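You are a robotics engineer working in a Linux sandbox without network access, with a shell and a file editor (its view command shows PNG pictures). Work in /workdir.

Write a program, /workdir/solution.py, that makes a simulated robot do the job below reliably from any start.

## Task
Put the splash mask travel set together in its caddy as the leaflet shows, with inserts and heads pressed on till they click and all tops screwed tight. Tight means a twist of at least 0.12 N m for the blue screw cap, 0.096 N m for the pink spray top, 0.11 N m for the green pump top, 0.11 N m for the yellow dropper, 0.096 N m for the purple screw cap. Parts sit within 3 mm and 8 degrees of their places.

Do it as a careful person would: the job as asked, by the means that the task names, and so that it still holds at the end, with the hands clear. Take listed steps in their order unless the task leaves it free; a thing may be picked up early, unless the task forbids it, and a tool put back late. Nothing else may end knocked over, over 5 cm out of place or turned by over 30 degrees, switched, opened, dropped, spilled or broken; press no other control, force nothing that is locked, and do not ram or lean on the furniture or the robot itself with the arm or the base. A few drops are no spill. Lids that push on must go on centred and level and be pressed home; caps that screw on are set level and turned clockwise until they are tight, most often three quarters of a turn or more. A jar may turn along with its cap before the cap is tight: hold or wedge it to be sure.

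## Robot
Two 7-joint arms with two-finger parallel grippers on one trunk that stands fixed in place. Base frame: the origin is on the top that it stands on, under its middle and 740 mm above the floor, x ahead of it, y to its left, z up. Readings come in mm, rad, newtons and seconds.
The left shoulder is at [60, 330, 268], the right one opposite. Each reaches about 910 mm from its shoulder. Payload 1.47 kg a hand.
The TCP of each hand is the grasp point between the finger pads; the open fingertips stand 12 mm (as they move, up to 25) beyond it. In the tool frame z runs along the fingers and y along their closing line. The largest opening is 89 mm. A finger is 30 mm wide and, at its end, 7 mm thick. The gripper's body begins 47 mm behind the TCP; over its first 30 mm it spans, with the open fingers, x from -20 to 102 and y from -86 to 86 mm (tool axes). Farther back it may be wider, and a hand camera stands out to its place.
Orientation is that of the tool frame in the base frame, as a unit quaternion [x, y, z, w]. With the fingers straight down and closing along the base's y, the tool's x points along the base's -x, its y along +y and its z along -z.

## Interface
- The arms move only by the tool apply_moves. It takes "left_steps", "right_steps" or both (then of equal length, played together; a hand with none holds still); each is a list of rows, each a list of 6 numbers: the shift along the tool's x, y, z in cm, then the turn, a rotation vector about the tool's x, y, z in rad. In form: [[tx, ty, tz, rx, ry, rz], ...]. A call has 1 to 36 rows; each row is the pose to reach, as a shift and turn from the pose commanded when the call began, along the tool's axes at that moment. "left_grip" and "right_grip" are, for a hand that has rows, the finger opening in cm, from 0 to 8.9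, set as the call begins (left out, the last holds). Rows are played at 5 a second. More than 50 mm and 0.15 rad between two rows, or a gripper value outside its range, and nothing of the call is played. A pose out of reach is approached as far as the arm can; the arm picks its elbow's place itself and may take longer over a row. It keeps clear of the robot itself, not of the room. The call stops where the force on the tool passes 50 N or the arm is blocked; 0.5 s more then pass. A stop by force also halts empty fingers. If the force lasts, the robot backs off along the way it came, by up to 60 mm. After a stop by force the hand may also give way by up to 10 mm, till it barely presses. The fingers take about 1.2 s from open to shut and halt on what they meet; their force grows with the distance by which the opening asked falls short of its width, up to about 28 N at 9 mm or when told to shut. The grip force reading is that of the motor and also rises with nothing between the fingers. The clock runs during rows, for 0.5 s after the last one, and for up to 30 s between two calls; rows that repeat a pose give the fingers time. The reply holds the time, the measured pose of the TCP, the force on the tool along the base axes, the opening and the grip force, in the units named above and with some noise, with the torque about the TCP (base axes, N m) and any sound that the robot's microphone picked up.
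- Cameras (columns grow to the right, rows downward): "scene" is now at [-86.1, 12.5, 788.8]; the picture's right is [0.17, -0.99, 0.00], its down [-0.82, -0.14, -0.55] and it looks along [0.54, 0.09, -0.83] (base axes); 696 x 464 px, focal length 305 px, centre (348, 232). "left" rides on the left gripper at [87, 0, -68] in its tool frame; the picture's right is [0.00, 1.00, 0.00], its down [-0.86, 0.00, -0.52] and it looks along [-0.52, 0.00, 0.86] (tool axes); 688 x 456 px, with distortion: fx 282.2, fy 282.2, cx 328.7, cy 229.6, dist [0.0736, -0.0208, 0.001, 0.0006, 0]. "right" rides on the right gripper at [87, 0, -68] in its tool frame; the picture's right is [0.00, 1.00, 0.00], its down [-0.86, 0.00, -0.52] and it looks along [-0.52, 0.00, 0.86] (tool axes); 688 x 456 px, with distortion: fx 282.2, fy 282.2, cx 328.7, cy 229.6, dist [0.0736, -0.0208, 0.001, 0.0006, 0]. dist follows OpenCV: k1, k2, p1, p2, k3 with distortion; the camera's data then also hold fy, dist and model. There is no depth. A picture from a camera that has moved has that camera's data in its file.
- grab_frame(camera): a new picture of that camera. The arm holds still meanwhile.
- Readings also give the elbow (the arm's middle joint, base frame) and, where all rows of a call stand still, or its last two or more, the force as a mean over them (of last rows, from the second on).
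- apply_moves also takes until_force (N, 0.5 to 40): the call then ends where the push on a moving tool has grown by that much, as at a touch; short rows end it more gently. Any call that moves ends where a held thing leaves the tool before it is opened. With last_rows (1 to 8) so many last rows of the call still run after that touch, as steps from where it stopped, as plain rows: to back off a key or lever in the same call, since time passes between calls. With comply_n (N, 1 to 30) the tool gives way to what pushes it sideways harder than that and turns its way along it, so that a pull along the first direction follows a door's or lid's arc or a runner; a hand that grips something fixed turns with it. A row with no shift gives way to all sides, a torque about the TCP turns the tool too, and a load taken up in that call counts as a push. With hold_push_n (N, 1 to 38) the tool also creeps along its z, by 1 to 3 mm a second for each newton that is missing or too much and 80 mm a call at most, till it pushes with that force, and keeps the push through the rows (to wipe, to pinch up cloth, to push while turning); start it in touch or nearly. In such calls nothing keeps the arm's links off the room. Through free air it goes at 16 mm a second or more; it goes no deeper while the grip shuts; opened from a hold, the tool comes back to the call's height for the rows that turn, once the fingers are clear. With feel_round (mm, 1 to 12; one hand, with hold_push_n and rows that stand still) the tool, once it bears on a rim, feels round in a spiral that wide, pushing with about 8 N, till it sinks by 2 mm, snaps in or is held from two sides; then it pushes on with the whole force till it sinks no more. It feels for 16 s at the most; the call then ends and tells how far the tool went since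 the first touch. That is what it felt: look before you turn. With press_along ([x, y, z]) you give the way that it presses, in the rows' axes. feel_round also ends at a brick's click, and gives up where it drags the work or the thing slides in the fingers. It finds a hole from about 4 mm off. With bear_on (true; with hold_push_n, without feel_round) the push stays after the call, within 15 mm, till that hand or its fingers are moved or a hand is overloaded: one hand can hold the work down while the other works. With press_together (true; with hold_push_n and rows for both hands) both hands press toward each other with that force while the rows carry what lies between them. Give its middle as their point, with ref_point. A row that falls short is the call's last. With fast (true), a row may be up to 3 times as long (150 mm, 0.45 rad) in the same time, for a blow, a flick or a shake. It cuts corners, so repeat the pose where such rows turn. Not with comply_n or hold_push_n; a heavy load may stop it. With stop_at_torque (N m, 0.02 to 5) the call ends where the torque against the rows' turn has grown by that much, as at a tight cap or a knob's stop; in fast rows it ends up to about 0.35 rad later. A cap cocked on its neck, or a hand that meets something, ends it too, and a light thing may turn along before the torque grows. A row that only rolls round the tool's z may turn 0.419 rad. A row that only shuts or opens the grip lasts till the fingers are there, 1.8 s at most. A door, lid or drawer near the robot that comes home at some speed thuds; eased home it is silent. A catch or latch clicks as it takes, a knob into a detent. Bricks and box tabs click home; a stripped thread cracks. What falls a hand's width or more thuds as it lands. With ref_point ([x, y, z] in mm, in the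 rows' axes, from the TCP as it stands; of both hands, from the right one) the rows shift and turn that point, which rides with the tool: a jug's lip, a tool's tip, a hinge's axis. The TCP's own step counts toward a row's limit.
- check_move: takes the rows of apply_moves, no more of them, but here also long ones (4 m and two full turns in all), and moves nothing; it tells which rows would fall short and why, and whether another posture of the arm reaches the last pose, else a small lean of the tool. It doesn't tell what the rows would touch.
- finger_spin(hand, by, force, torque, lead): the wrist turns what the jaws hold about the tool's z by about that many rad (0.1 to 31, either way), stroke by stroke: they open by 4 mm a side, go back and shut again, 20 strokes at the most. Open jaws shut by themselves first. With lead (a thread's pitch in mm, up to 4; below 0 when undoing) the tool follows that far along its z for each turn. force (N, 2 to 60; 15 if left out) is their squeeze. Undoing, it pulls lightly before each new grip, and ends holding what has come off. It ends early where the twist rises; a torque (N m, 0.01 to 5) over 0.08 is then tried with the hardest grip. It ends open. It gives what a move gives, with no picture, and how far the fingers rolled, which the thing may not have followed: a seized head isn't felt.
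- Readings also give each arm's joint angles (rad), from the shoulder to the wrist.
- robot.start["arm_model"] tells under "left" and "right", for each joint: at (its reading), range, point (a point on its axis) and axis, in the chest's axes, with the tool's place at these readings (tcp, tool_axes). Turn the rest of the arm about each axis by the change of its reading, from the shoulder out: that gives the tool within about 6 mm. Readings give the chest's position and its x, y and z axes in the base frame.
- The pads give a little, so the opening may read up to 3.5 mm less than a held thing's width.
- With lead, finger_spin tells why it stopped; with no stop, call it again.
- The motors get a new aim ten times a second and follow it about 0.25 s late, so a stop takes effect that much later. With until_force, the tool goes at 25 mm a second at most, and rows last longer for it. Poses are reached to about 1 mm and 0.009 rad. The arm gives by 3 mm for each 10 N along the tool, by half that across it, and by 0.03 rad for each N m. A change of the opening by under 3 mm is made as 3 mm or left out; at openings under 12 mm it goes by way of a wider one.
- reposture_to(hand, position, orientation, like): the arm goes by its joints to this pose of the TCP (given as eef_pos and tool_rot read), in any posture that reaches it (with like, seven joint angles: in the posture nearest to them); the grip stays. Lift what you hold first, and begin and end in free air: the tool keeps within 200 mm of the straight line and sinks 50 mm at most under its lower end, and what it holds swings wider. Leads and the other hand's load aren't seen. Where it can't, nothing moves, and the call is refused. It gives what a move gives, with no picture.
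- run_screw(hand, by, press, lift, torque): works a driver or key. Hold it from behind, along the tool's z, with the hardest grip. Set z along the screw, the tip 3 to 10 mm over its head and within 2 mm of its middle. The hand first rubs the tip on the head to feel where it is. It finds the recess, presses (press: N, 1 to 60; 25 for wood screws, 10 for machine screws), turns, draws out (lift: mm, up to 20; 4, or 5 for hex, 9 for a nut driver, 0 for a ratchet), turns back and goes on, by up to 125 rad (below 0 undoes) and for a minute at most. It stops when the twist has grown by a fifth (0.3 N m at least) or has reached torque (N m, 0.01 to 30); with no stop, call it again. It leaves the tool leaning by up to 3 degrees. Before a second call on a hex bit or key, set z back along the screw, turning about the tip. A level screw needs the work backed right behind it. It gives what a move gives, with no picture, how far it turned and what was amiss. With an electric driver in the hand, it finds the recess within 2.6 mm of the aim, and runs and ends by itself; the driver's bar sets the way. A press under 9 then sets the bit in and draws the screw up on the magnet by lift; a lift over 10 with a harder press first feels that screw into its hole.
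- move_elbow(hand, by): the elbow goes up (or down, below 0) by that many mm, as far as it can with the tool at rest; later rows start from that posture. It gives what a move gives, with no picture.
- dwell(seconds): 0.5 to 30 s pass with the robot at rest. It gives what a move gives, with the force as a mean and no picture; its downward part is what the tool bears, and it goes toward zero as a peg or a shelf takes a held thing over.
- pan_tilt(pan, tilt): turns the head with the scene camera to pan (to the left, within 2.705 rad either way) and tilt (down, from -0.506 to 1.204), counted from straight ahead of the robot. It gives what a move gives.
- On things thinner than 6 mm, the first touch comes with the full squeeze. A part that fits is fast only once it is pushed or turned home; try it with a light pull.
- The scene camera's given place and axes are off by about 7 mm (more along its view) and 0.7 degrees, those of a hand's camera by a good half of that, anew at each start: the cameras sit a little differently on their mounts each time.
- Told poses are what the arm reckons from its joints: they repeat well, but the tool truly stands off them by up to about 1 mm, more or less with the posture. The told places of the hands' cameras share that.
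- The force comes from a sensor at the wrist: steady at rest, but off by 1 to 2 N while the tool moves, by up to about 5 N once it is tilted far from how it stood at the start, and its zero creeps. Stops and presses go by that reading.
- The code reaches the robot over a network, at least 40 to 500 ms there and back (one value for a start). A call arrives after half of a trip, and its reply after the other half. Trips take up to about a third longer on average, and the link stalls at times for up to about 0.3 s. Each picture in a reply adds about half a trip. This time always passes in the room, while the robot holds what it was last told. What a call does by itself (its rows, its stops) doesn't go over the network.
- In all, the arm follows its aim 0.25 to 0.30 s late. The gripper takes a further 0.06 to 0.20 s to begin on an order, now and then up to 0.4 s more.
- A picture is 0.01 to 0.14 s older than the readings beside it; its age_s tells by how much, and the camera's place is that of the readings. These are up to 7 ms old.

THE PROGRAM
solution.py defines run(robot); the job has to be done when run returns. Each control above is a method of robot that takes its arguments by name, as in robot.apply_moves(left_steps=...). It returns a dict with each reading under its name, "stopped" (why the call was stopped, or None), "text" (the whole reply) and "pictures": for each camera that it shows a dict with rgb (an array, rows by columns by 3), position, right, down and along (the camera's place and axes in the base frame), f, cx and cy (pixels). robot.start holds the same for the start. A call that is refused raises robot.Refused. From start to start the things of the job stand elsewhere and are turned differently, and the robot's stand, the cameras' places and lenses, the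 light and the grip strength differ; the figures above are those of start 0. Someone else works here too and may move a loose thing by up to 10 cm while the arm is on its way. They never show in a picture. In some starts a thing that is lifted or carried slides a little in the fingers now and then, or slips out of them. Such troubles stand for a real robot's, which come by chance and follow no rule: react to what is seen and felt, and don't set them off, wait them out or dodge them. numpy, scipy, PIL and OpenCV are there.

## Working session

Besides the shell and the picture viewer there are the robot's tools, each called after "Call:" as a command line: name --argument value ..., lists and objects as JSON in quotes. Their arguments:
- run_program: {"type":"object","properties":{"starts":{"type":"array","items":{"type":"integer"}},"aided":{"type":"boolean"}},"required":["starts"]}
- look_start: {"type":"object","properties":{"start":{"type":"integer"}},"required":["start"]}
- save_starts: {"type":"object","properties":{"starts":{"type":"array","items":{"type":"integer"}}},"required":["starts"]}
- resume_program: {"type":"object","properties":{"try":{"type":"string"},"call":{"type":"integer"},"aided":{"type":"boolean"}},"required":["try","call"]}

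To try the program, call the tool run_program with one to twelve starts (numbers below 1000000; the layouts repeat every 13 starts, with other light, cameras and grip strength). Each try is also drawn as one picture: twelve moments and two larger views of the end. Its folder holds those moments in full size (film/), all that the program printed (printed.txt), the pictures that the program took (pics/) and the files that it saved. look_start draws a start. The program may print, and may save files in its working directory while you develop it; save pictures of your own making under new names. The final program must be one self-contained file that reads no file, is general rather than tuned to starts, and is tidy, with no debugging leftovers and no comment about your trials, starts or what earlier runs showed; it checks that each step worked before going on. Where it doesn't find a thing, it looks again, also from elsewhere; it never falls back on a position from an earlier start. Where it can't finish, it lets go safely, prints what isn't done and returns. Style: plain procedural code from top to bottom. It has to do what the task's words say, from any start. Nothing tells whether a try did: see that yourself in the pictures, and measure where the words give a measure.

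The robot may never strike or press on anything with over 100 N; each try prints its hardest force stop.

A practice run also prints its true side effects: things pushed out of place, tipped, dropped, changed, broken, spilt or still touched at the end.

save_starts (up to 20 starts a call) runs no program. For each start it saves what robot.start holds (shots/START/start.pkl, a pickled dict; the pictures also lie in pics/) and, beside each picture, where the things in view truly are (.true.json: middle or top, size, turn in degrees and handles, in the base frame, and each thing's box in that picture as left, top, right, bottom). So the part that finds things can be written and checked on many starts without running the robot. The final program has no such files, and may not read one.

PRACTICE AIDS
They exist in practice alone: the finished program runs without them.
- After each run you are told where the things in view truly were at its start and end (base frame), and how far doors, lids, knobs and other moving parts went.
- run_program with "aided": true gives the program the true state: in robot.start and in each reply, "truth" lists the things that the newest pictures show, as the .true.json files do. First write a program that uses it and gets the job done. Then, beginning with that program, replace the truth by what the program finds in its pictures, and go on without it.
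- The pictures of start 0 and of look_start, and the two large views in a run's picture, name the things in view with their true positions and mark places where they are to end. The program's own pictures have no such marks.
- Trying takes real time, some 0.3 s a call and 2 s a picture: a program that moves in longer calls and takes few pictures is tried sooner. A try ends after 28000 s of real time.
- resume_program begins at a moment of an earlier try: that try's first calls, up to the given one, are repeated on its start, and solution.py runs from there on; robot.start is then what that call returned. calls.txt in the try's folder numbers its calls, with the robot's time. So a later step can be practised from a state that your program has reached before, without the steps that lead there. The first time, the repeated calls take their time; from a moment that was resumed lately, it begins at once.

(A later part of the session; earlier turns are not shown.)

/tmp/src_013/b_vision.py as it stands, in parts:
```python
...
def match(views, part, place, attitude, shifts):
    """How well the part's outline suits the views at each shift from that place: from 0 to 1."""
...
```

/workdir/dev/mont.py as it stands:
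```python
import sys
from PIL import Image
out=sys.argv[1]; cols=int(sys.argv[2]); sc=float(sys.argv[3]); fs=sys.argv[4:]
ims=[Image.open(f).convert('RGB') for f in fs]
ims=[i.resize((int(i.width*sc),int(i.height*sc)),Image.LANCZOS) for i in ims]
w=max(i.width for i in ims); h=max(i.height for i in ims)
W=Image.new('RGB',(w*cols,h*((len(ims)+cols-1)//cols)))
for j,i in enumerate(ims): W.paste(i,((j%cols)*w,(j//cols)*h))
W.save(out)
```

Call:
run_program --starts '[21,22,23,24,25,27]' --aided true

```text
start 21: the program ran to its end; ended at 573 s after 415 calls; force stops 0; side effects: none; picture: runs/014_start21/film.png
truly, at the start (base frame, mm): blue travel bottle middle [503.0, -150.0, 54.0], turned 90.0 degrees; pink travel bottle middle [383.0, -280.0, 51.0], turned 90.0 degrees; green travel bottle middle [503.0, -220.0, 51.0], turned 90.0 degrees; yellow travel bottle middle [383.0, -140.0, 41.0], turned 90.0 degrees; purple travel bottle middle [383.0, -210.0, 41.0], turned 90.0 degrees; small funnel middle [341.0, 382.0, 69.0], turned 90.0 degrees; cream spatula middle [407.0, 382.0, 84.0], turned 90.0 degrees; blue flow reducer middle [405.0, 222.0, 64.0], turned 90.0 degrees; yellow dropper wiper middle [405.0, 274.0, 64.0], turned 90.0 degrees; purple ball insert middle [405.0, 326.0, 67.0], turned 90.0 degrees; blue screw cap middle [508.0, 210.0, 22.0], turned 90.0 degrees; pink spray top middle [341.0, 222.0, 60.0], turned 90.0 degrees; green pump top middle [341.0, 274.0, 58.0], turned 90.0 degrees; yellow dropper middle [341.0, 326.0, 73.0], turned 90.0 degrees; purple screw cap middle [508.0, 270.0, 25.0], turned 90.0 degrees; pink spray hood middle [508.0, 330.0, 21.0], turned 90.0 degrees
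truly, at the end (base frame, mm): blue travel bottle middle [413.0, -35.0, 62.0], turned 90.0 degrees; pink travel bottle middle [463.0, -159.0, 25.0], turned -7.0 degrees; green travel bottle middle [527.0, -91.0, 25.0], turned 87.0 degrees; yellow travel bottle middle [474.0, -35.0, 49.0], turned 90.0 degrees; purple travel bottle middle [474.0, 28.0, 49.0], turned 90.0 degrees; small funnel middle [341.0, 382.0, 69.0], turned 90.0 degrees; cream spatula middle [402.0, 381.0, 84.0], turned 90.0 degrees; blue flow reducer middle [417.0, 82.0, 27.0], turned -123.0 degrees; yellow dropper wiper middle [476.0, -1.0, 48.0], turned 108.0 degrees; purple ball insert middle [405.0, 325.0, 70.0], turned -47.0 degrees; blue screw cap middle [463.0, 98.0, 56.0], turned 49.0 degrees; pink spray top middle [337.0, 134.0, 29.0], turned -124.0 degrees; green pump top middle [357.0, 133.0, 23.0], turned 14.0 degrees; yellow dropper middle [416.0, 26.0, 45.0], turned 69.0 degrees; purple screw cap middle [483.0, 70.0, 57.0], turned 93.0 degrees; pink spray hood middle [466.0, 162.0, 21.0], turned -95.0 degrees
Not done: spatula, funnel

start 22: the program ran to its end; ended at 559 s after 354 calls; force stops 0; side effects: none; picture: runs/014_start22/film.png
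truly, at the start (base frame, mm): blue travel bottle middle [503.0, -250.0, 54.0], turned 90.0 degrees; pink travel bottle middle [383.0, -380.0, 51.0], turned 90.0 degrees; green travel bottle middle [503.0, -320.0, 51.0], turned 90.0 degrees; yellow travel bottle middle [383.0, -240.0, 41.0], turned 90.0 degrees; purple travel bottle middle [383.0, -310.0, 41.0], turned 90.0 degrees; small funnel middle [341.0, 282.0, 69.0], turned 90.0 degrees; cream spatula middle [407.0, 282.0, 84.0], turned 90.0 degrees; blue flow reducer middle [405.0, 122.0, 64.0], turned 90.0 degrees; yellow dropper wiper middle [405.0, 174.0, 64.0], turned 90.0 degrees; purple ball insert middle [405.0, 226.0, 67.0], turned 90.0 degrees; blue screw cap middle [508.0, 110.0, 22.0], turned 90.0 degrees; pink spray top middle [341.0, 122.0, 60.0], turned 90.0 degrees; green pump top middle [341.0, 174.0, 58.0], turned 90.0 degrees; yellow dropper middle [341.0, 226.0, 73.0], turned 90.0 degrees; purple screw cap middle [508.0, 170.0, 25.0], turned 90.0 degrees; pink spray hood middle [508.0, 230.0, 21.0], turned 90.0 degrees
truly, at the end (base frame, mm): blue travel bottle middle [473.0, -336.0, 25.0], turned -144.0 degrees; pink travel bottle middle [411.0, -73.0, 59.0], turned 90.0 degrees; green travel bottle middle [442.0, -208.0, 38.0], turned -90.0 degrees; yellow travel bottle middle [474.0, -135.0, 49.0], turned 90.0 degrees; purple travel bottle middle [474.0, -74.0, 49.0], turned 90.0 degrees; small funnel middle [409.0, 133.0, 77.0], turned 62.0 degrees; cream spatula middle [468.0, 146.0, 10.0], turned 88.0 degrees; blue flow reducer middle [421.0, 83.0, 16.0], turned 116.0 degrees; yellow dropper wiper middle [475.0, 101.0, 18.0], turned -153.0 degrees; purple ball insert middle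 [439.0, 69.0, 17.0], turned -9.0 degrees; blue screw cap middle [499.0, 91.0, 22.0], turned 90.0 degrees; pink spray top middle [305.0, -62.0, 22.0], turned 59.0 degrees; green pump top middle [420.0, -21.0, 43.0], turned -87.0 degrees; yellow dropper middle [455.0, 10.0, 55.0], turned 144.0 degrees; purple screw cap middle [471.0, -24.0, 53.0], turned -16.0 degrees; pink spray hood middle [454.0, 95.0, 21.0], turned -82.0 degrees
The travel set is put together.

start 23: the program ran to its end; ended at 455 s after 346 calls; force stops 0; side effects: none; picture: runs/014_start23/film.png
truly, at the start (base frame, mm): blue travel bottle middle [503.0, -150.0, 54.0], turned 90.0 degrees; pink travel bottle middle [383.0, -280.0, 51.0], turned 90.0 degrees; green travel bottle middle [503.0, -220.0, 51.0], turned 90.0 degrees; yellow travel bottle middle [383.0, -140.0, 41.0], turned 90.0 degrees; purple travel bottle middle [383.0, -210.0, 41.0], turned 90.0 degrees; small funnel middle [341.0, 382.0, 69.0], turned 90.0 degrees; cream spatula middle [407.0, 382.0, 84.0], turned 90.0 degrees; blue flow reducer middle [405.0, 222.0, 64.0], turned 90.0 degrees; yellow dropper wiper middle [405.0, 274.0, 64.0], turned 90.0 degrees; purple ball insert middle [405.0, 326.0, 67.0], turned 90.0 degrees; blue screw cap middle [508.0, 210.0, 22.0], turned 90.0 degrees; pink spray top middle [341.0, 222.0, 60.0], turned 90.0 degrees; green pump top middle [341.0, 274.0, 58.0], turned 90.0 degrees; yellow dropper middle [341.0, 326.0, 73.0], turned 90.0 degrees; purple screw cap middle [508.0, 270.0, 25.0], turned 90.0 degrees; pink spray hood middle [508.0, 330.0, 21.0], turned 90.0 degrees
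truly, at the end (base frame, mm): blue travel bottle middle [412.0, -35.0, 62.0], turned 90.0 degrees; pink travel bottle middle [389.0, -280.0, 25.0], turned -89.0 degrees; green travel bottle middle [412.0, 88.0, 59.0], turned 90.0 degrees; yellow travel bottle middle [474.0, -35.0, 49.0], turned 90.0 degrees; purple travel bottle middle [474.0, 27.0, 49.0], turned 89.0 degrees; small funnel middle [409.0, 271.0, 77.0], turned 69.0 degrees; cream spatula middle [445.0, 359.0, 42.0], turned 90.0 degrees; blue flow reducer middle [367.0, -43.0, 16.0], turned 30.0 degrees; yellow dropper wiper middle [457.0, 52.0, 50.0], turned 4.0 degrees; purple ball insert middle [469.0, 249.0, 17.0], turned -72.0 degrees; blue screw cap middle [506.0, 194.0, 24.0], turned -64.0 degrees; pink spray top middle [363.0, 140.0, 22.0], turned 109.0 degrees; green pump top middle [379.0, 164.0, 59.0], turned -17.0 degrees; yellow dropper middle [420.0, 18.0, 50.0], turned 54.0 degrees; purple screw cap middle [548.0, 172.0, 22.0], turned -75.0 degrees; pink spray hood middle [496.0, 317.0, 20.0], turned -3.0 degrees
The travel set is put together.

start 24: the program ran to its end; ended at 589 s after 363 calls; force stops 0; side effects: none; picture: runs/014_start24/film.png
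truly, at the start (base frame, mm): blue travel bottle middle [503.0, -150.0, 54.0], turned 90.0 degrees; pink travel bottle middle [383.0, -280.0, 51.0], turned 90.0 degrees; green travel bottle middle [503.0, -220.0, 51.0], turned 90.0 degrees; yellow travel bottle middle [383.0, -140.0, 41.0], turned 90.0 degrees; purple travel bottle middle [383.0, -210.0, 41.0], turned 90.0 degrees; small funnel middle [341.0, 382.0, 69.0], turned 90.0 degrees; cream spatula middle [407.0, 382.0, 84.0], turned 90.0 degrees; blue flow reducer middle [405.0, 222.0, 64.0], turned 90.0 degrees; yellow dropper wiper middle [405.0, 274.0, 64.0], turned 90.0 degrees; purple ball insert middle [405.0, 326.0, 67.0], turned 90.0 degrees; blue screw cap middle [508.0, 210.0, 22.0], turned 90.0 degrees; pink spray top middle [341.0, 222.0, 60.0], turned 90.0 degrees; green pump top middle [341.0, 274.0, 58.0], turned 90.0 degrees; yellow dropper middle [341.0, 326.0, 73.0], turned 90.0 degrees; purple screw cap middle [508.0, 270.0, 25.0], turned 90.0 degrees; pink spray hood middle [508.0, 330.0, 21.0], turned 90.0 degrees
truly, at the end (base frame, mm): blue travel bottle middle [413.0, -35.0, 62.0], turned 90.0 degrees; pink travel bottle middle [413.0, 27.0, 59.0], turned 90.0 degrees; green travel bottle middle [413.0, 89.0, 59.0], turned 90.0 degrees; yellow travel bottle middle [398.0, -176.0, 25.0], turned -92.0 degrees; purple travel bottle middle [475.0, 27.0, 49.0], turned 90.0 degrees; small funnel middle [445.0, 184.0, 27.0], turned 61.0 degrees; cream spatula middle [468.0, 327.0, 10.0], turned 106.0 degrees; blue flow reducer middle [417.0, 61.0, 51.0], turned 48.0 degrees; yellow dropper wiper middle [444.0, 25.0, 50.0], turned 23.0 degrees; purple ball insert middle [437.0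, 208.0, 17.0], turned 133.0 degrees; blue screw cap middle [557.0, 188.0, 24.0], turned -85.0 degrees; pink spray top middle [278.0, 37.0, 22.0], turned 166.0 degrees; green pump top middle [334.0, 178.0, 23.0], turned 82.0 degrees; yellow dropper middle [400.0, 173.0, 22.0], turned 109.0 degrees; purple screw cap middle [495.0, 219.0, 22.0], turned -151.0 degrees; pink spray hood middle [458.0, 165.0, 20.0], turned -52.0 degrees
The travel set is put together.

start 25: the program ran to its end; ended at 661 s after 515 calls; force stops 0; side effects: none; picture: runs/014_start25/film.png
truly, at the start (base frame, mm): blue travel bottle middle [503.0, -150.0, 54.0], turned 90.0 degrees; pink travel bottle middle [383.0, -280.0, 51.0], turned 90.0 degrees; green travel bottle middle [503.0, -220.0, 51.0], turned 90.0 degrees; yellow travel bottle middle [383.0, -140.0, 41.0], turned 90.0 degrees; purple travel bottle middle [383.0, -210.0, 41.0], turned 90.0 degrees; small funnel middle [341.0, 382.0, 69.0], turned 90.0 degrees; cream spatula middle [407.0, 382.0, 84.0], turned 90.0 degrees; blue flow reducer middle [405.0, 222.0, 64.0], turned 90.0 degrees; yellow dropper wiper middle [405.0, 274.0, 64.0], turned 90.0 degrees; purple ball insert middle [405.0, 326.0, 67.0], turned 90.0 degrees; blue screw cap middle [508.0, 210.0, 22.0], turned 90.0 degrees; pink spray top middle [341.0, 222.0, 60.0], turned 90.0 degrees; green pump top middle [341.0, 274.0, 58.0], turned 90.0 degrees; yellow dropper middle [341.0, 326.0, 73.0], turned 90.0 degrees; purple screw cap middle [508.0, 270.0, 25.0], turned 90.0 degrees; pink spray hood middle [508.0, 330.0, 21.0], turned 90.0 degrees
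truly, at the end (base frame, mm): blue travel bottle middle [412.0, -36.0, 62.0], turned 90.0 degrees; pink travel bottle middle [385.0, -311.0, 25.0], turned -115.0 degrees; green travel bottle middle [410.0, 88.0, 59.0], turned 91.0 degrees; yellow travel bottle middle [473.0, -35.0, 49.0], turned 90.0 degrees; purple travel bottle middle [473.0, 26.0, 49.0], turned 90.0 degrees; small funnel middle [433.0, 175.0, 33.0], turned -54.0 degrees; cream spatula middle [478.0, 261.0, 10.0], turned 75.0 degrees; blue flow reducer middle [376.0, 178.0, 19.0], turned 137.0 degrees; yellow dropper wiper middle [460.0, 70.0, 48.0], turned -74.0 degrees; purple ball insert middle [474.0, 241.0, 17.0], turned 29.0 degrees; blue screw cap middle [527.0, 120.0, 24.0], turned -14.0 degrees; pink spray top middle [400.0, 127.0, 61.0], turned 77.0 degrees; green pump top middle [352.0, 167.0, 39.0], turned -111.0 degrees; yellow dropper middle [429.0, 48.0, 54.0], turned -13.0 degrees; purple screw cap middle [489.0, 124.0, 54.0], turned -165.0 degrees; pink spray hood middle [507.0, 228.0, 20.0], turned 179.0 degrees
The travel set is put together.

start 27: the program ran to its end; ended at 477 s after 373 calls; force stops 1, the hardest at 50 N; side effects: none; picture: runs/014_start27/film.png
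truly, at the start (base frame, mm): blue travel bottle middle [503.0, -250.0, 54.0], turned 90.0 degrees; pink travel bottle middle [383.0, -380.0, 51.0], turned 90.0 degrees; green travel bottle middle [503.0, -320.0, 51.0], turned 90.0 degrees; yellow travel bottle middle [383.0, -240.0, 41.0], turned 90.0 degrees; purple travel bottle middle [383.0, -310.0, 41.0], turned 90.0 degrees; small funnel middle [341.0, 282.0, 69.0], turned 90.0 degrees; cream spatula middle [407.0, 282.0, 84.0], turned 90.0 degrees; blue flow reducer middle [405.0, 122.0, 64.0], turned 90.0 degrees; yellow dropper wiper middle [405.0, 174.0, 64.0], turned 90.0 degrees; purple ball insert middle [405.0, 226.0, 67.0], turned 90.0 degrees; blue screw cap middle [508.0, 110.0, 22.0], turned 90.0 degrees; pink spray top middle [341.0, 122.0, 60.0], turned 90.0 degrees; green pump top middle [341.0, 174.0, 58.0], turned 90.0 degrees; yellow dropper middle [341.0, 226.0, 73.0], turned 90.0 degrees; purple screw cap middle [508.0, 170.0, 25.0], turned 90.0 degrees; pink spray hood middle [508.0, 230.0, 21.0], turned 90.0 degrees
truly, at the end (base frame, mm): blue travel bottle middle [411.0, -135.0, 62.0], turned 90.0 degrees; pink travel bottle middle [470.0, -211.0, 25.0], turned 80.0 degrees; green travel bottle middle [412.0, -11.0, 59.0], turned 90.0 degrees; yellow travel bottle middle [377.0, -221.0, 25.0], turned 163.0 degrees; purple travel bottle middle [474.0, -73.0, 49.0], turned 90.0 degrees; small funnel middle [470.0, 19.0, 53.0], turned 56.0 degrees; cream spatula middle [447.0, 256.0, 42.0], turned 88.0 degrees; blue flow reducer middle [409.0, -68.0, 27.0], turned 107.0 degrees; yellow dropper wiper middle [466.0, -140.0, 26.0], turned -170.0 degrees; purple ball insert middle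 [443.0, 91.0, 17.0], turned -75.0 degrees; blue screw cap middle [535.0, 71.0, 24.0], turned -58.0 degrees; pink spray top middle [338.0, 9.0, 22.0], turned -2.0 degrees; green pump top middle [296.0, -89.0, 23.0], turned -95.0 degrees; yellow dropper middle [380.0, 254.0, 79.0], turned 152.0 degrees; purple screw cap middle [492.0, -22.0, 57.0], turned -90.0 degrees; pink spray hood middle [460.0, 76.0, 21.0], turned 91.0 degrees
The travel set is put together.
```

```bash
cd /workdir; python3 - <<'E'
import re,glob
D={}
for d in sorted(glob.glob('runs/014_*')):
    for l in open(d+'/log.txt'):
        if l.startswith('DROP'):
            m=re.match(r'DROP (.*) f(\S+) at \[(.*)\] -> (.*)',l); t=eval(m[4]); dy=100 if d[-2:] in ('22','27') else 0
            a=np.array(m[3].split(),float) if 0 else [float(x) for x in m[3].split()]
            D.setdefault(m[1],[]).append('(%d,%d,%d t%d d%d)'%(t['centre'][0],t['centre'][1]+dy,t['centre'][2],t['tilt'],((t['centre'][0]-a[0])**2+(t['centre'][1]-a[1])**2)**.5))
for k,v in D.items(): print(k,*v)
print(t)
E
grep -B3 -A1 "50 N\|passed" runs/014_start27/log.txt | cut -c1-220 | head; python3 dev/mont.py /tmp/m.png 2 1.0 $(for s in 22 24 25 27; do ls runs/014_start$s/pics/*left.png | tail -6 | head -1; done)
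```

```text
Traceback (most recent call last):
  File "<stdin>", line 8, in <module>
TypeError: 'NoneType' object is not subscriptable
```

View /tmp/m.png

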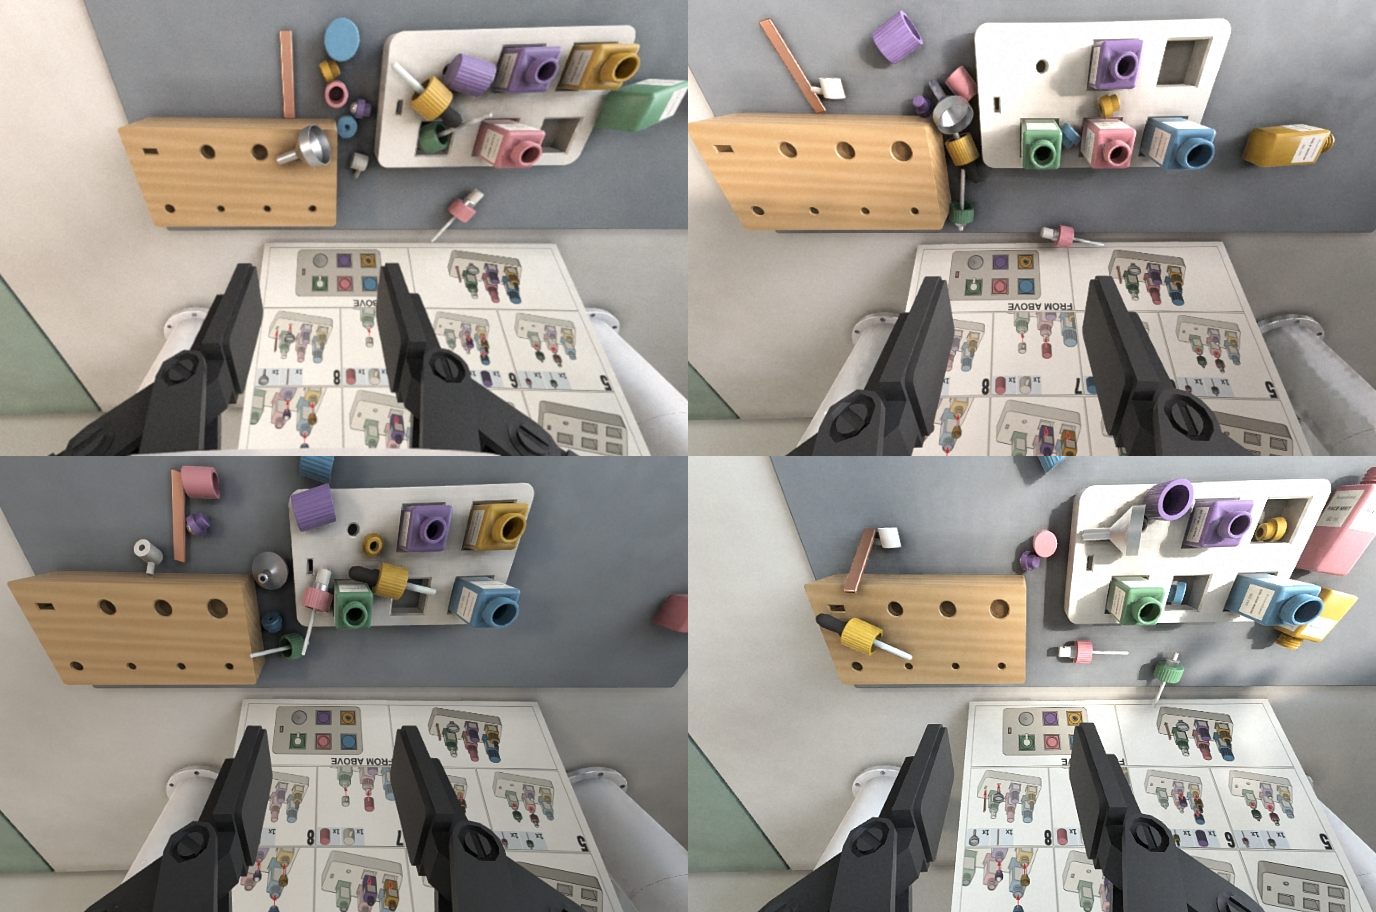

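```bash
cd /workdir && grep -hE "^[0-9]+ .*(stopped|force|blocked)" runs/014_start27/log.txt | grep -v "lies on the row\|until_force': 8} *$" | cut -c1-200 | head -5; for s in 21 22 23 24 25 27; do echo "# $s"; grep -E "left the tool|SLID" runs/014_start$s/log.txt | grep -v "'left_grip\|'right_grip" | sed 's/array//; s/  */ /g' | cut -c1-125 | awk '!/op (4[0-9]|3[2-9]|2[0-9]|1[0-9]|5[0-9])\.?[0-9]*$/ || /op 3[34]/' | head -6; done; awk '/===== spatula/,0' runs/014_start21/log.txt | grep -E "match|search|pick|MOVED" | cut -c1-130 | head -12
```

```text
308 405.6 appl l [347.4, 275.6, 134.3] yaw-180.0 F [-0.6, -2.9, 6.8] Tz -0.02 op 51.3 j1 0.84 {'until_force': 8} ['adings are from after the stop); the commanded pose is now the measured one']
# 21
EV SLID 137 205.8 purple ball insert (([-0.2, -0.1, 23.7]), 0) -> [-21.18 -89.13 106.51] tilt 105 at [405. 325. 70.] op 31.5
EV SLID 153 227.0 yellow dropper wiper (([-0.95, -0.05, 25.3 ]), 6) -> [ -0.23 -34.14 128.57] tilt 0 at [475. -2. 48.] op 33.
# 22
EV SLID 164 266.0 yellow dropper wiper (([ 0.9 , 0.04, 26.6 ]), 1) -> [ 33.88 -9.99 158.78] tilt 90 at [459. 88. 18.] op 33.8
# 23
EV SLID 156 216.5 yellow dropper wiper (([ 0.7, -0.6, 26.7]), 0) -> [ -9.65 -50.57 126.28] tilt 90 at [457. 52. 50.] op 33.9
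# 24
EV SLID 103 180.3 purple travel bottle (([-0.14, 0. , 21.2 ]), 0) -> [-0.45 -0.7 24.6 ] tilt 0 at [ 383. -210. 172.] op 34.0
EV SLID 127 215.8 yellow travel bottle (([-0.84, -0.56, 21.7 ]), 0) -> [-27.97 83.54 171.7 ] tilt 90 at [ 398. -176. 25.] op 
EV SLID 159 264.9 yellow dropper wiper (([ 0.71, 0.35, 26.6 ]), 1) -> [-24.2 -38. 127.1] tilt 90 at [444. 25. 50.] op 34.0
# 25
EV SLID 48 87.0 green travel bottle (([ 0.46, 0. , 31.4 ]), 0) -> [-0.62 -0.01 42.3 ] tilt 3 at [ 502. -220. 175.] op 33.9
EV SLID 192 243.3 green travel bottle (([ 0.06, 0.03, 31.6 ]), 0) -> [-0.33 -0.13 34.8 ] tilt 0 at [412. 89. 82.] op 33.9
EV SLID 210 267.0 pink travel bottle (([-0.46, -0.73, 31.7 ]), 1) -> [ -8.14 138.28 192.43] tilt 90 at [ 385. -311. 25.] op 4
EV SLID 315 395.9 yellow dropper wiper (([ 0.15, 0.3 , 25.6 ]), 4) -> [-13.65 -74.24 128.7 ] tilt 180 at [454. 67. 48.] op 34
456 585.8 appl l [405.0, 383.2, 211.2] yaw-269.6 F [0.2, 0.1, 0.1] Tz 0.01 op 0.0 j1 0.76 ['): the held thing left the tool; 
EV SLID 456 585.8 cream spatula (([ 0.7, 0.2, 44.5]), 0) -> [ 0.02 0.54 127.2 ] tilt 1 at [405. 383. 84.] op 0.0
# 27
EV SLID 153 208.3 yellow dropper wiper (([-1.35, 0.25, 25.8 ]), 1) -> [ 0.68 4. 149.29] tilt 63 at [ 474. -130. 27.] op 34.0
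  > match 0.3 [267.5 -75.5  44. ] [ 0.  0. 90.]
  > match 0.5 [274.8  -83.91  44.  ] [ 0.    0.   90.31]
  > pick ('spatula', None) cpu0.2
  > match 0.24 [270.47 -88.79  44.  ] [ 0.  0. 60.]
  > search ('copper', 4, np.float64(0.37), array([369.5,  79. ,  44. ]), array([  0.,   0., 150.])) cpu0.5
  > pick ('spatula', None) cpu0.7
  > match 0.24 [377.   95.5  44. ] [ 0.  0. 75.]
  > match 0.32 [379.19  96.1   44.  ] [ 0.    0.   70.07]
  > pick ('spatula', None) cpu0.2
  > match 0.31 [381.43 112.13  44.  ] [ 0.    0.   68.58]
  > match 0.34 [377.07 102.4   44.  ] [ 0.    0.   89.26]
  > pick ('spatula', None) cpu0.3
```

```bash
cd /workdir && grep "search (" runs/014_start21/log.txt | head -17 | tail -3 | cut -c1-130; grep -h "search ('copper" runs/013*/log.txt runs/014*/log.txt | awk '{print $5,$6,$7,$8}' | cut -c11-50 | tr '\n' ';'; echo; awk '/===== funnel/,/^310 /' runs/014_start27/log.txt | grep -v "J left\|choose" | cut -c1-150; python3 - <<'E'
import re,glob
D={}
for d in sorted(glob.glob('runs/014_*')):
    for l in open(d+'/log.txt'):
        if l.startswith('DROP'):
            m=re.match(r'DROP (.*) f(\S+) at \[(.*)\] -> (.*)',l); t=eval(m[4]); dy=100 if d[-2:] in ('22','27') else 0
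            if t: D.setdefault(m[1],[]).append('z%d/t%d'%(t['centre'][2],t['tilt']))
for k,v in D.items(): print(k,*v)
print(t)
E
```

```text
  > search ('pink', 22.8, np.float64(0.4), array([507.5, 329.5,   8. ]), array([0., 0., 0.])) cpu0.2
  > search ('copper', 4, np.float64(0.58), array([269. , -75.5,  44. ]), array([ 0.,  0., 45.])) cpu0.5
  > search ('steel', 38, np.float64(0.56), array([341., 382.,  44.]), array([0., 0., 0.])) cpu0.4
(0.47), array([407. , 383.5,;(0.43), array([407. , 281.5,;(0.73), array([408.5, 382. ,;(0.64), array([408.5, 383.5, 44.;(0.62), array([407., 385., 44.]),;(0.66), array([408.5, 383.5, 44.;(0.41), array([410., 382., 44.]),;(0.64), array([407. , 281.5,;(0.58), array([269. , -75.5,;(0.37), array([369.5, 79. ,;(0.57), array([407. , 281.5,;(0.62), array([408.5, 383.5, 44.;(0.59), array([407. , 383.5,;(0.62), array([407. , 383.5,;(0.63), array([408.5, 281.5, 44.;
===== funnel
301 397.8 repo l [253.7, 281.3, 150.4] yaw-179.8 F [-0.2, 0.0, 0.6] Tz -0.01 op 18.0 j1 0.75  
302 399.4 appl l [253.7, 281.3, 150.4] yaw-179.8 F [-0.1, 0.0, 0.4] Tz -0.02 op 74.5 j1 0.75 {'left_grip': 7.4} 
303 PIC {'camera': 'left'}
  > match 0.66 [342.5 281.5  44. ] [0. 0. 0.]
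  > refine (array([341.99, 281.87,  44.  ]), array([0., 0., 0.]), 'true', ([341.0, 282.0, 69.0], 90.0, 0)) cpu0.0
304 401.7 repo l [341.4, 282.0, 150.8] yaw-179.8 F [-0.2, 0.0, 0.4] Tz -0.01 op 74.5 j1 0.83  
305 403.0 appl l [344.9, 279.8, 135.9] yaw-179.8 F [-0.8, -5.3, 15.4] Tz -0.02 op 54.7 j1 0.83 {'left_grip': 5.2} 
EV MOVED 305 403.0 yellow dropper [339.0, 239.0, 96.0] -> [342. 247.  93.] yaw 92.0 tilt 32 L [344.9, 279.8, 135.9] R [400.0, -399.8, 279.7]
      off aim [ 2.91 -2.07  8.9 ]
306 PIC {'camera': 'left'}
  > match 0.59 [340.49 283.37  44.  ] [0. 0. 0.]
  > refine (array([341.18, 282.95,  44.  ]), array([0., 0., 0.]), 'true', ([341.0, 283.0, 69.0], 90.0, 2)) cpu0.1
307 404.6 appl l [346.1, 279.0, 133.7] yaw-179.6 F [0.6, -10.9, 21.0] Tz 0.06 op 56.4 j1 0.83  
      off aim [ 4.92 -3.95 11.7 ]
308 405.6 appl l [347.4, 275.6, 134.3] yaw-180.0 F [-0.6, -2.9, 6.8] Tz -0.02 op 51.3 j1 0.84 {'until_force': 8} ['adings are from after the stop); th
309 406.9 appl l [348.3, 277.2, 131.1] yaw-180.1 F [-0.3, -0.3, 3.5] Tz -0.01 op 60.9 j1 0.83 {'until_force': 8} ["the commanded pose now lies on the 
      off aim [ 7.12 -5.75  0.  ]
  > descend 23.9 cpu0.0
  > pick ('funnel', None) cpu0.2
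310 408.5 appl l [347.5, 277.0, 149.8] yaw-180.1 F [-0.9, -0.2, 0.0] Tz -0.01 op 59.5 j1 0.82  
green bottle z25/t90 z43/t129
pink bottle z25/t90 z25/t90 z25/t90 z25/t90
purple ball insert z70/t105 z18/t68 z17/t90 z17/t90 z17/t90 z17/t133
yellow wiper z48/t0 z18/t90 z50/t90 z50/t90 z48/t180 z26/t90
blue reducer z27/t83 z16/t0 z51/t68 z51/t90 z19/t68 z27/t68
green pump top z23/t90 z43/t127 z59/t101 z49/t13 z39/t135 z23/t90
pink spray top z29/t110 z54/t90 z22/t89 z22/t90 z61/t110 z22/t90
purple screw cap z57/t0 z53/t90 z22/t90 z22/t90 z54/t90 z57/t180
yellow dropper z45/t87 z55/t90 z55/t108 z22/t90 z55/t90 z96/t19
blue screw cap z56/t88 z22/t0 z24/t90 z24/t90 z24/t90 z24/t90
pink hood z21/t180 z21/t180 z20/t90 z20/t90 z20/t90 z21/t0
blue bottle z25/t90
white pump head z17/t0 z17/t0
spatula z10/t90 z42/t146 z10/t90 z10/t90 z42/t144
funnel z77/t70 z77/t70 z27/t51 z33/t180 z53/t70
yellow bottle z25/t90 z25/t90
{'name': 'small funnel', 'centre': [470.0, 19.0, 53.0], 'size': [38.0, 38.0, 50.0], 'yaw': 56.0, 'tilt': 70, 'foot_top_z': [22.0, 83.0]}
```

```bash
cd /workdir; ls; cat build.sh; wc -l src/*; cat src/a_head.py
```

```text
__pycache__
build.sh
dev
pics
runs
shots
solution.py
src
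start0
#!/bin/bash
# usage: build.sh [extra files]  (dev build adds src/z_dev.py)
cd /workdir; : > solution.py
for f in src/a_head.py src/b_vision.py src/c_motion.py src/d_job.py "$@"; do [ -s solution.py ] && printf '\n\n' >> solution.py; cat $f >> solution.py; done
python3 -m py_compile solution.py && wc -l solution.py
   95 src/a_head.py
  311 src/b_vision.py
  129 src/c_motion.py
  343 src/d_job.py
   74 src/z_dev.py
  952 total
"""Assemble the splash mask travel set in its caddy, in the order of the leaflet.

Lengths are in mm, angles in degrees, forces in N, unless a name says otherwise.
"""
import cv2
import numpy as np
from scipy.optimize import least_squares
from scipy.spatial.transform import Rotation

# ---------------------------------------------------------------- the product

MAT_TOP, CADDY_TOP, RACK_TOP = 8.0, 40.0, 64.0
CADDY_HALF, CADDY_CORNER, POCKET_HALF = (62.0, 108.0), 11.0, 17.5
# Places in the caddy's own frame, from the leaflet's plan.
POCKETS = {'blue': (-31, -75), 'pink': (-31, -13), 'green': (-31, 49),
           'yellow': (31, -75), 'purple': (31, -13)}
FUNNEL_HOLE, SPATULA_SLOT = (31, 49), (0, 91)
# Middle hue, half of the range, width of its soft edge and least saturation, once the caddy looks white.
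COLOURS = {'blue': (205, 25, 15, 0.25), 'purple': (275, 38, 15, 0.15), 'pink': (348, 19, 10, 0.16),
           'yellow': (50, 11.5, 5, 0.26), 'green': (125, 52, 15, 0.15), 'copper': (11, 13, 5, 0.15)}


def rounded_box(half_x, half_y, corner, step=3.0):
    """Points round a rounded rectangle and their outward normals, as complex numbers."""
    points, normals = [], []
    for quarter, (a, b) in enumerate([(half_x, half_y), (half_y, half_x)] * 2):
        side = np.arange(corner - b, b - corner, step)
        arc = np.exp(1j * np.linspace(0, np.pi / 2, 8, endpoint=False))
        points.append(np.r_[a + 1j * side, a - corner + 1j * (b - corner) + corner * arc] * 1j ** quarter)
        normals.append(np.r_[np.ones(len(side)), arc] * 1j ** quarter)
    return np.concatenate(points), np.concatenate(normals)


def prism(half_x, half_y, corner, bottom, top, fillet=0.0):
    """Surface points of an upright convex piece whose edges are rounded off."""
    rim, normals = rounded_box(half_x, half_y, corner, step=15)
    rings = [(rim - normals * fillet * inset, z) for inset, rise in ((1, 0), (0.3, 0.3), (0, 1))
             for z in (bottom + fillet * rise, top - fillet * rise)]
    return np.vstack([np.c_[ring.real, ring.imag, np.full(len(ring), z)] for ring, z in rings])


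def cylinder(diameter, bottom, top, fillet=0.0):
    return prism(diameter / 2, diameter / 2, diameter / 2, bottom, top, fillet)


# The pump head's nozzle: a cylinder that lies along x.
NOZZLE = cylinder(6, 7, 22.5)[:, ::-1] + [0, 0, 13.5]


def bottle(colour, height, neck):
    return dict(colour=colour, width=34, turns=4, rest=MAT_TOP, hang=0, grip=height - 36, other=[],
                body=[prism(17, 17, 3, 0, height - 14, 3), cylinder(neck, height - 14, height, 0.6)],
                how='stand', spot=POCKETS[colour], mouth=CADDY_TOP, seat=16)


def fitting(colour, width, height, rest, hang, grip, other, **goal):
    return dict(colour=colour, width=width, turns=0, rest=rest, hang=hang, grip=grip, other=other,
                body=[cylinder(width, 0, height, 0.8)], spot=POCKETS[colour], **goal)


# The parts in the leaflet's order. A part's origin is the middle of the face that it rests on.
#   body, other  its pieces that have its colour, and the remaining ones
#   turns        in how many ways it looks the same about its axis (0: it is round)
#   rest, seat   the origin's height as the part is laid out, and once it is fitted
#   hang, grip   how far it reaches below the origin; how far above it the fingertips take it
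#   mouth        the height of what it goes into or over;  tight: the twist asked for, in N m
PARTS = {
    'green bottle': bottle('green', 86, 22),
    'pink bottle': bottle('pink', 86, 20),
    'blue bottle': bottle('blue', 92, 24),
    'purple bottle': bottle('purple', 66, 19),
    'yellow bottle': bottle('yellow', 66, 21),
    'purple ball insert': fitting('purple', 18, 8, RACK_TOP, 8, 1.5, [cylinder(11.5, 8, 14, 3)],
                                  how='press', mouth=82, seat=82),
    'yellow wiper': fitting('yellow', 20, 8, RACK_TOP, 8, 1.5, [], how='press', mouth=82, seat=82),
    'blue reducer': fitting('blue', 23.2, 8, RACK_TOP, 8, 1.5, [], how='press', mouth=108, seat=108),
    'green pump top': fitting('green', 30, 18, RACK_TOP, 48, 3, [cylinder(15, 18, 25), cylinder(6, 25, 35)],
                              how='screw', mouth=102, seat=89, tight=0.11),
    'pink spray top': fitting('pink', 28, 18, RACK_TOP, 48, 3, [cylinder(15, 18, 39)],
                              how='screw', mouth=102, seat=89, tight=0.096),
    'purple screw cap': fitting('purple', 26.7, 33, MAT_TOP, 0, 14, [], how='screw', mouth=96, seat=69, tight=0.096),
    'yellow dropper': fitting('yellow', 28.8, 27, RACK_TOP, 36, 10, [cylinder(14.5, 27, 54, 5)],
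                              how='screw', mouth=90, seat=69, tight=0.11),
    'blue screw cap': fitting('blue', 32, 27, MAT_TOP, 0, 9, [], how='screw', mouth=116, seat=95, tight=0.12),
    'white pump head': dict(colour='white', width=18, turns=1, rest=MAT_TOP, hang=0, grip=5, other=[],
                            body=[cylinder(18, 0, 18, 0.4), NOZZLE],
                            how='press', spot=POCKETS['green'], mouth=124, seat=114),
    'pink hood': fitting('pink', 22.8, 26, MAT_TOP, 0, 7, [], how='press', mouth=128, seat=107),
    'spatula': dict(colour='copper', width=4, turns=2, rest=44, hang=0, grip=60, other=[],
                    body=[prism(6, 1.7, 1.2, 55, 80, 1.2)], how='stand', spot=SPATULA_SLOT, mouth=CADDY_TOP, seat=20),
    'funnel': dict(colour='steel', width=38, turns=0, rest=44, hang=0, grip=39, other=[],
                   body=[cylinder(37, 49.9, 50)], how='stand', spot=FUNNEL_HOLE, mouth=CADDY_TOP, seat=20),
}
# The spatula leans, so its slot in the rack tells where to take it.
RACK_SLOT = dict(colour='dark', body=[prism(7.75, 3.75, 0.5, 19.9, 20)], other=[])
```

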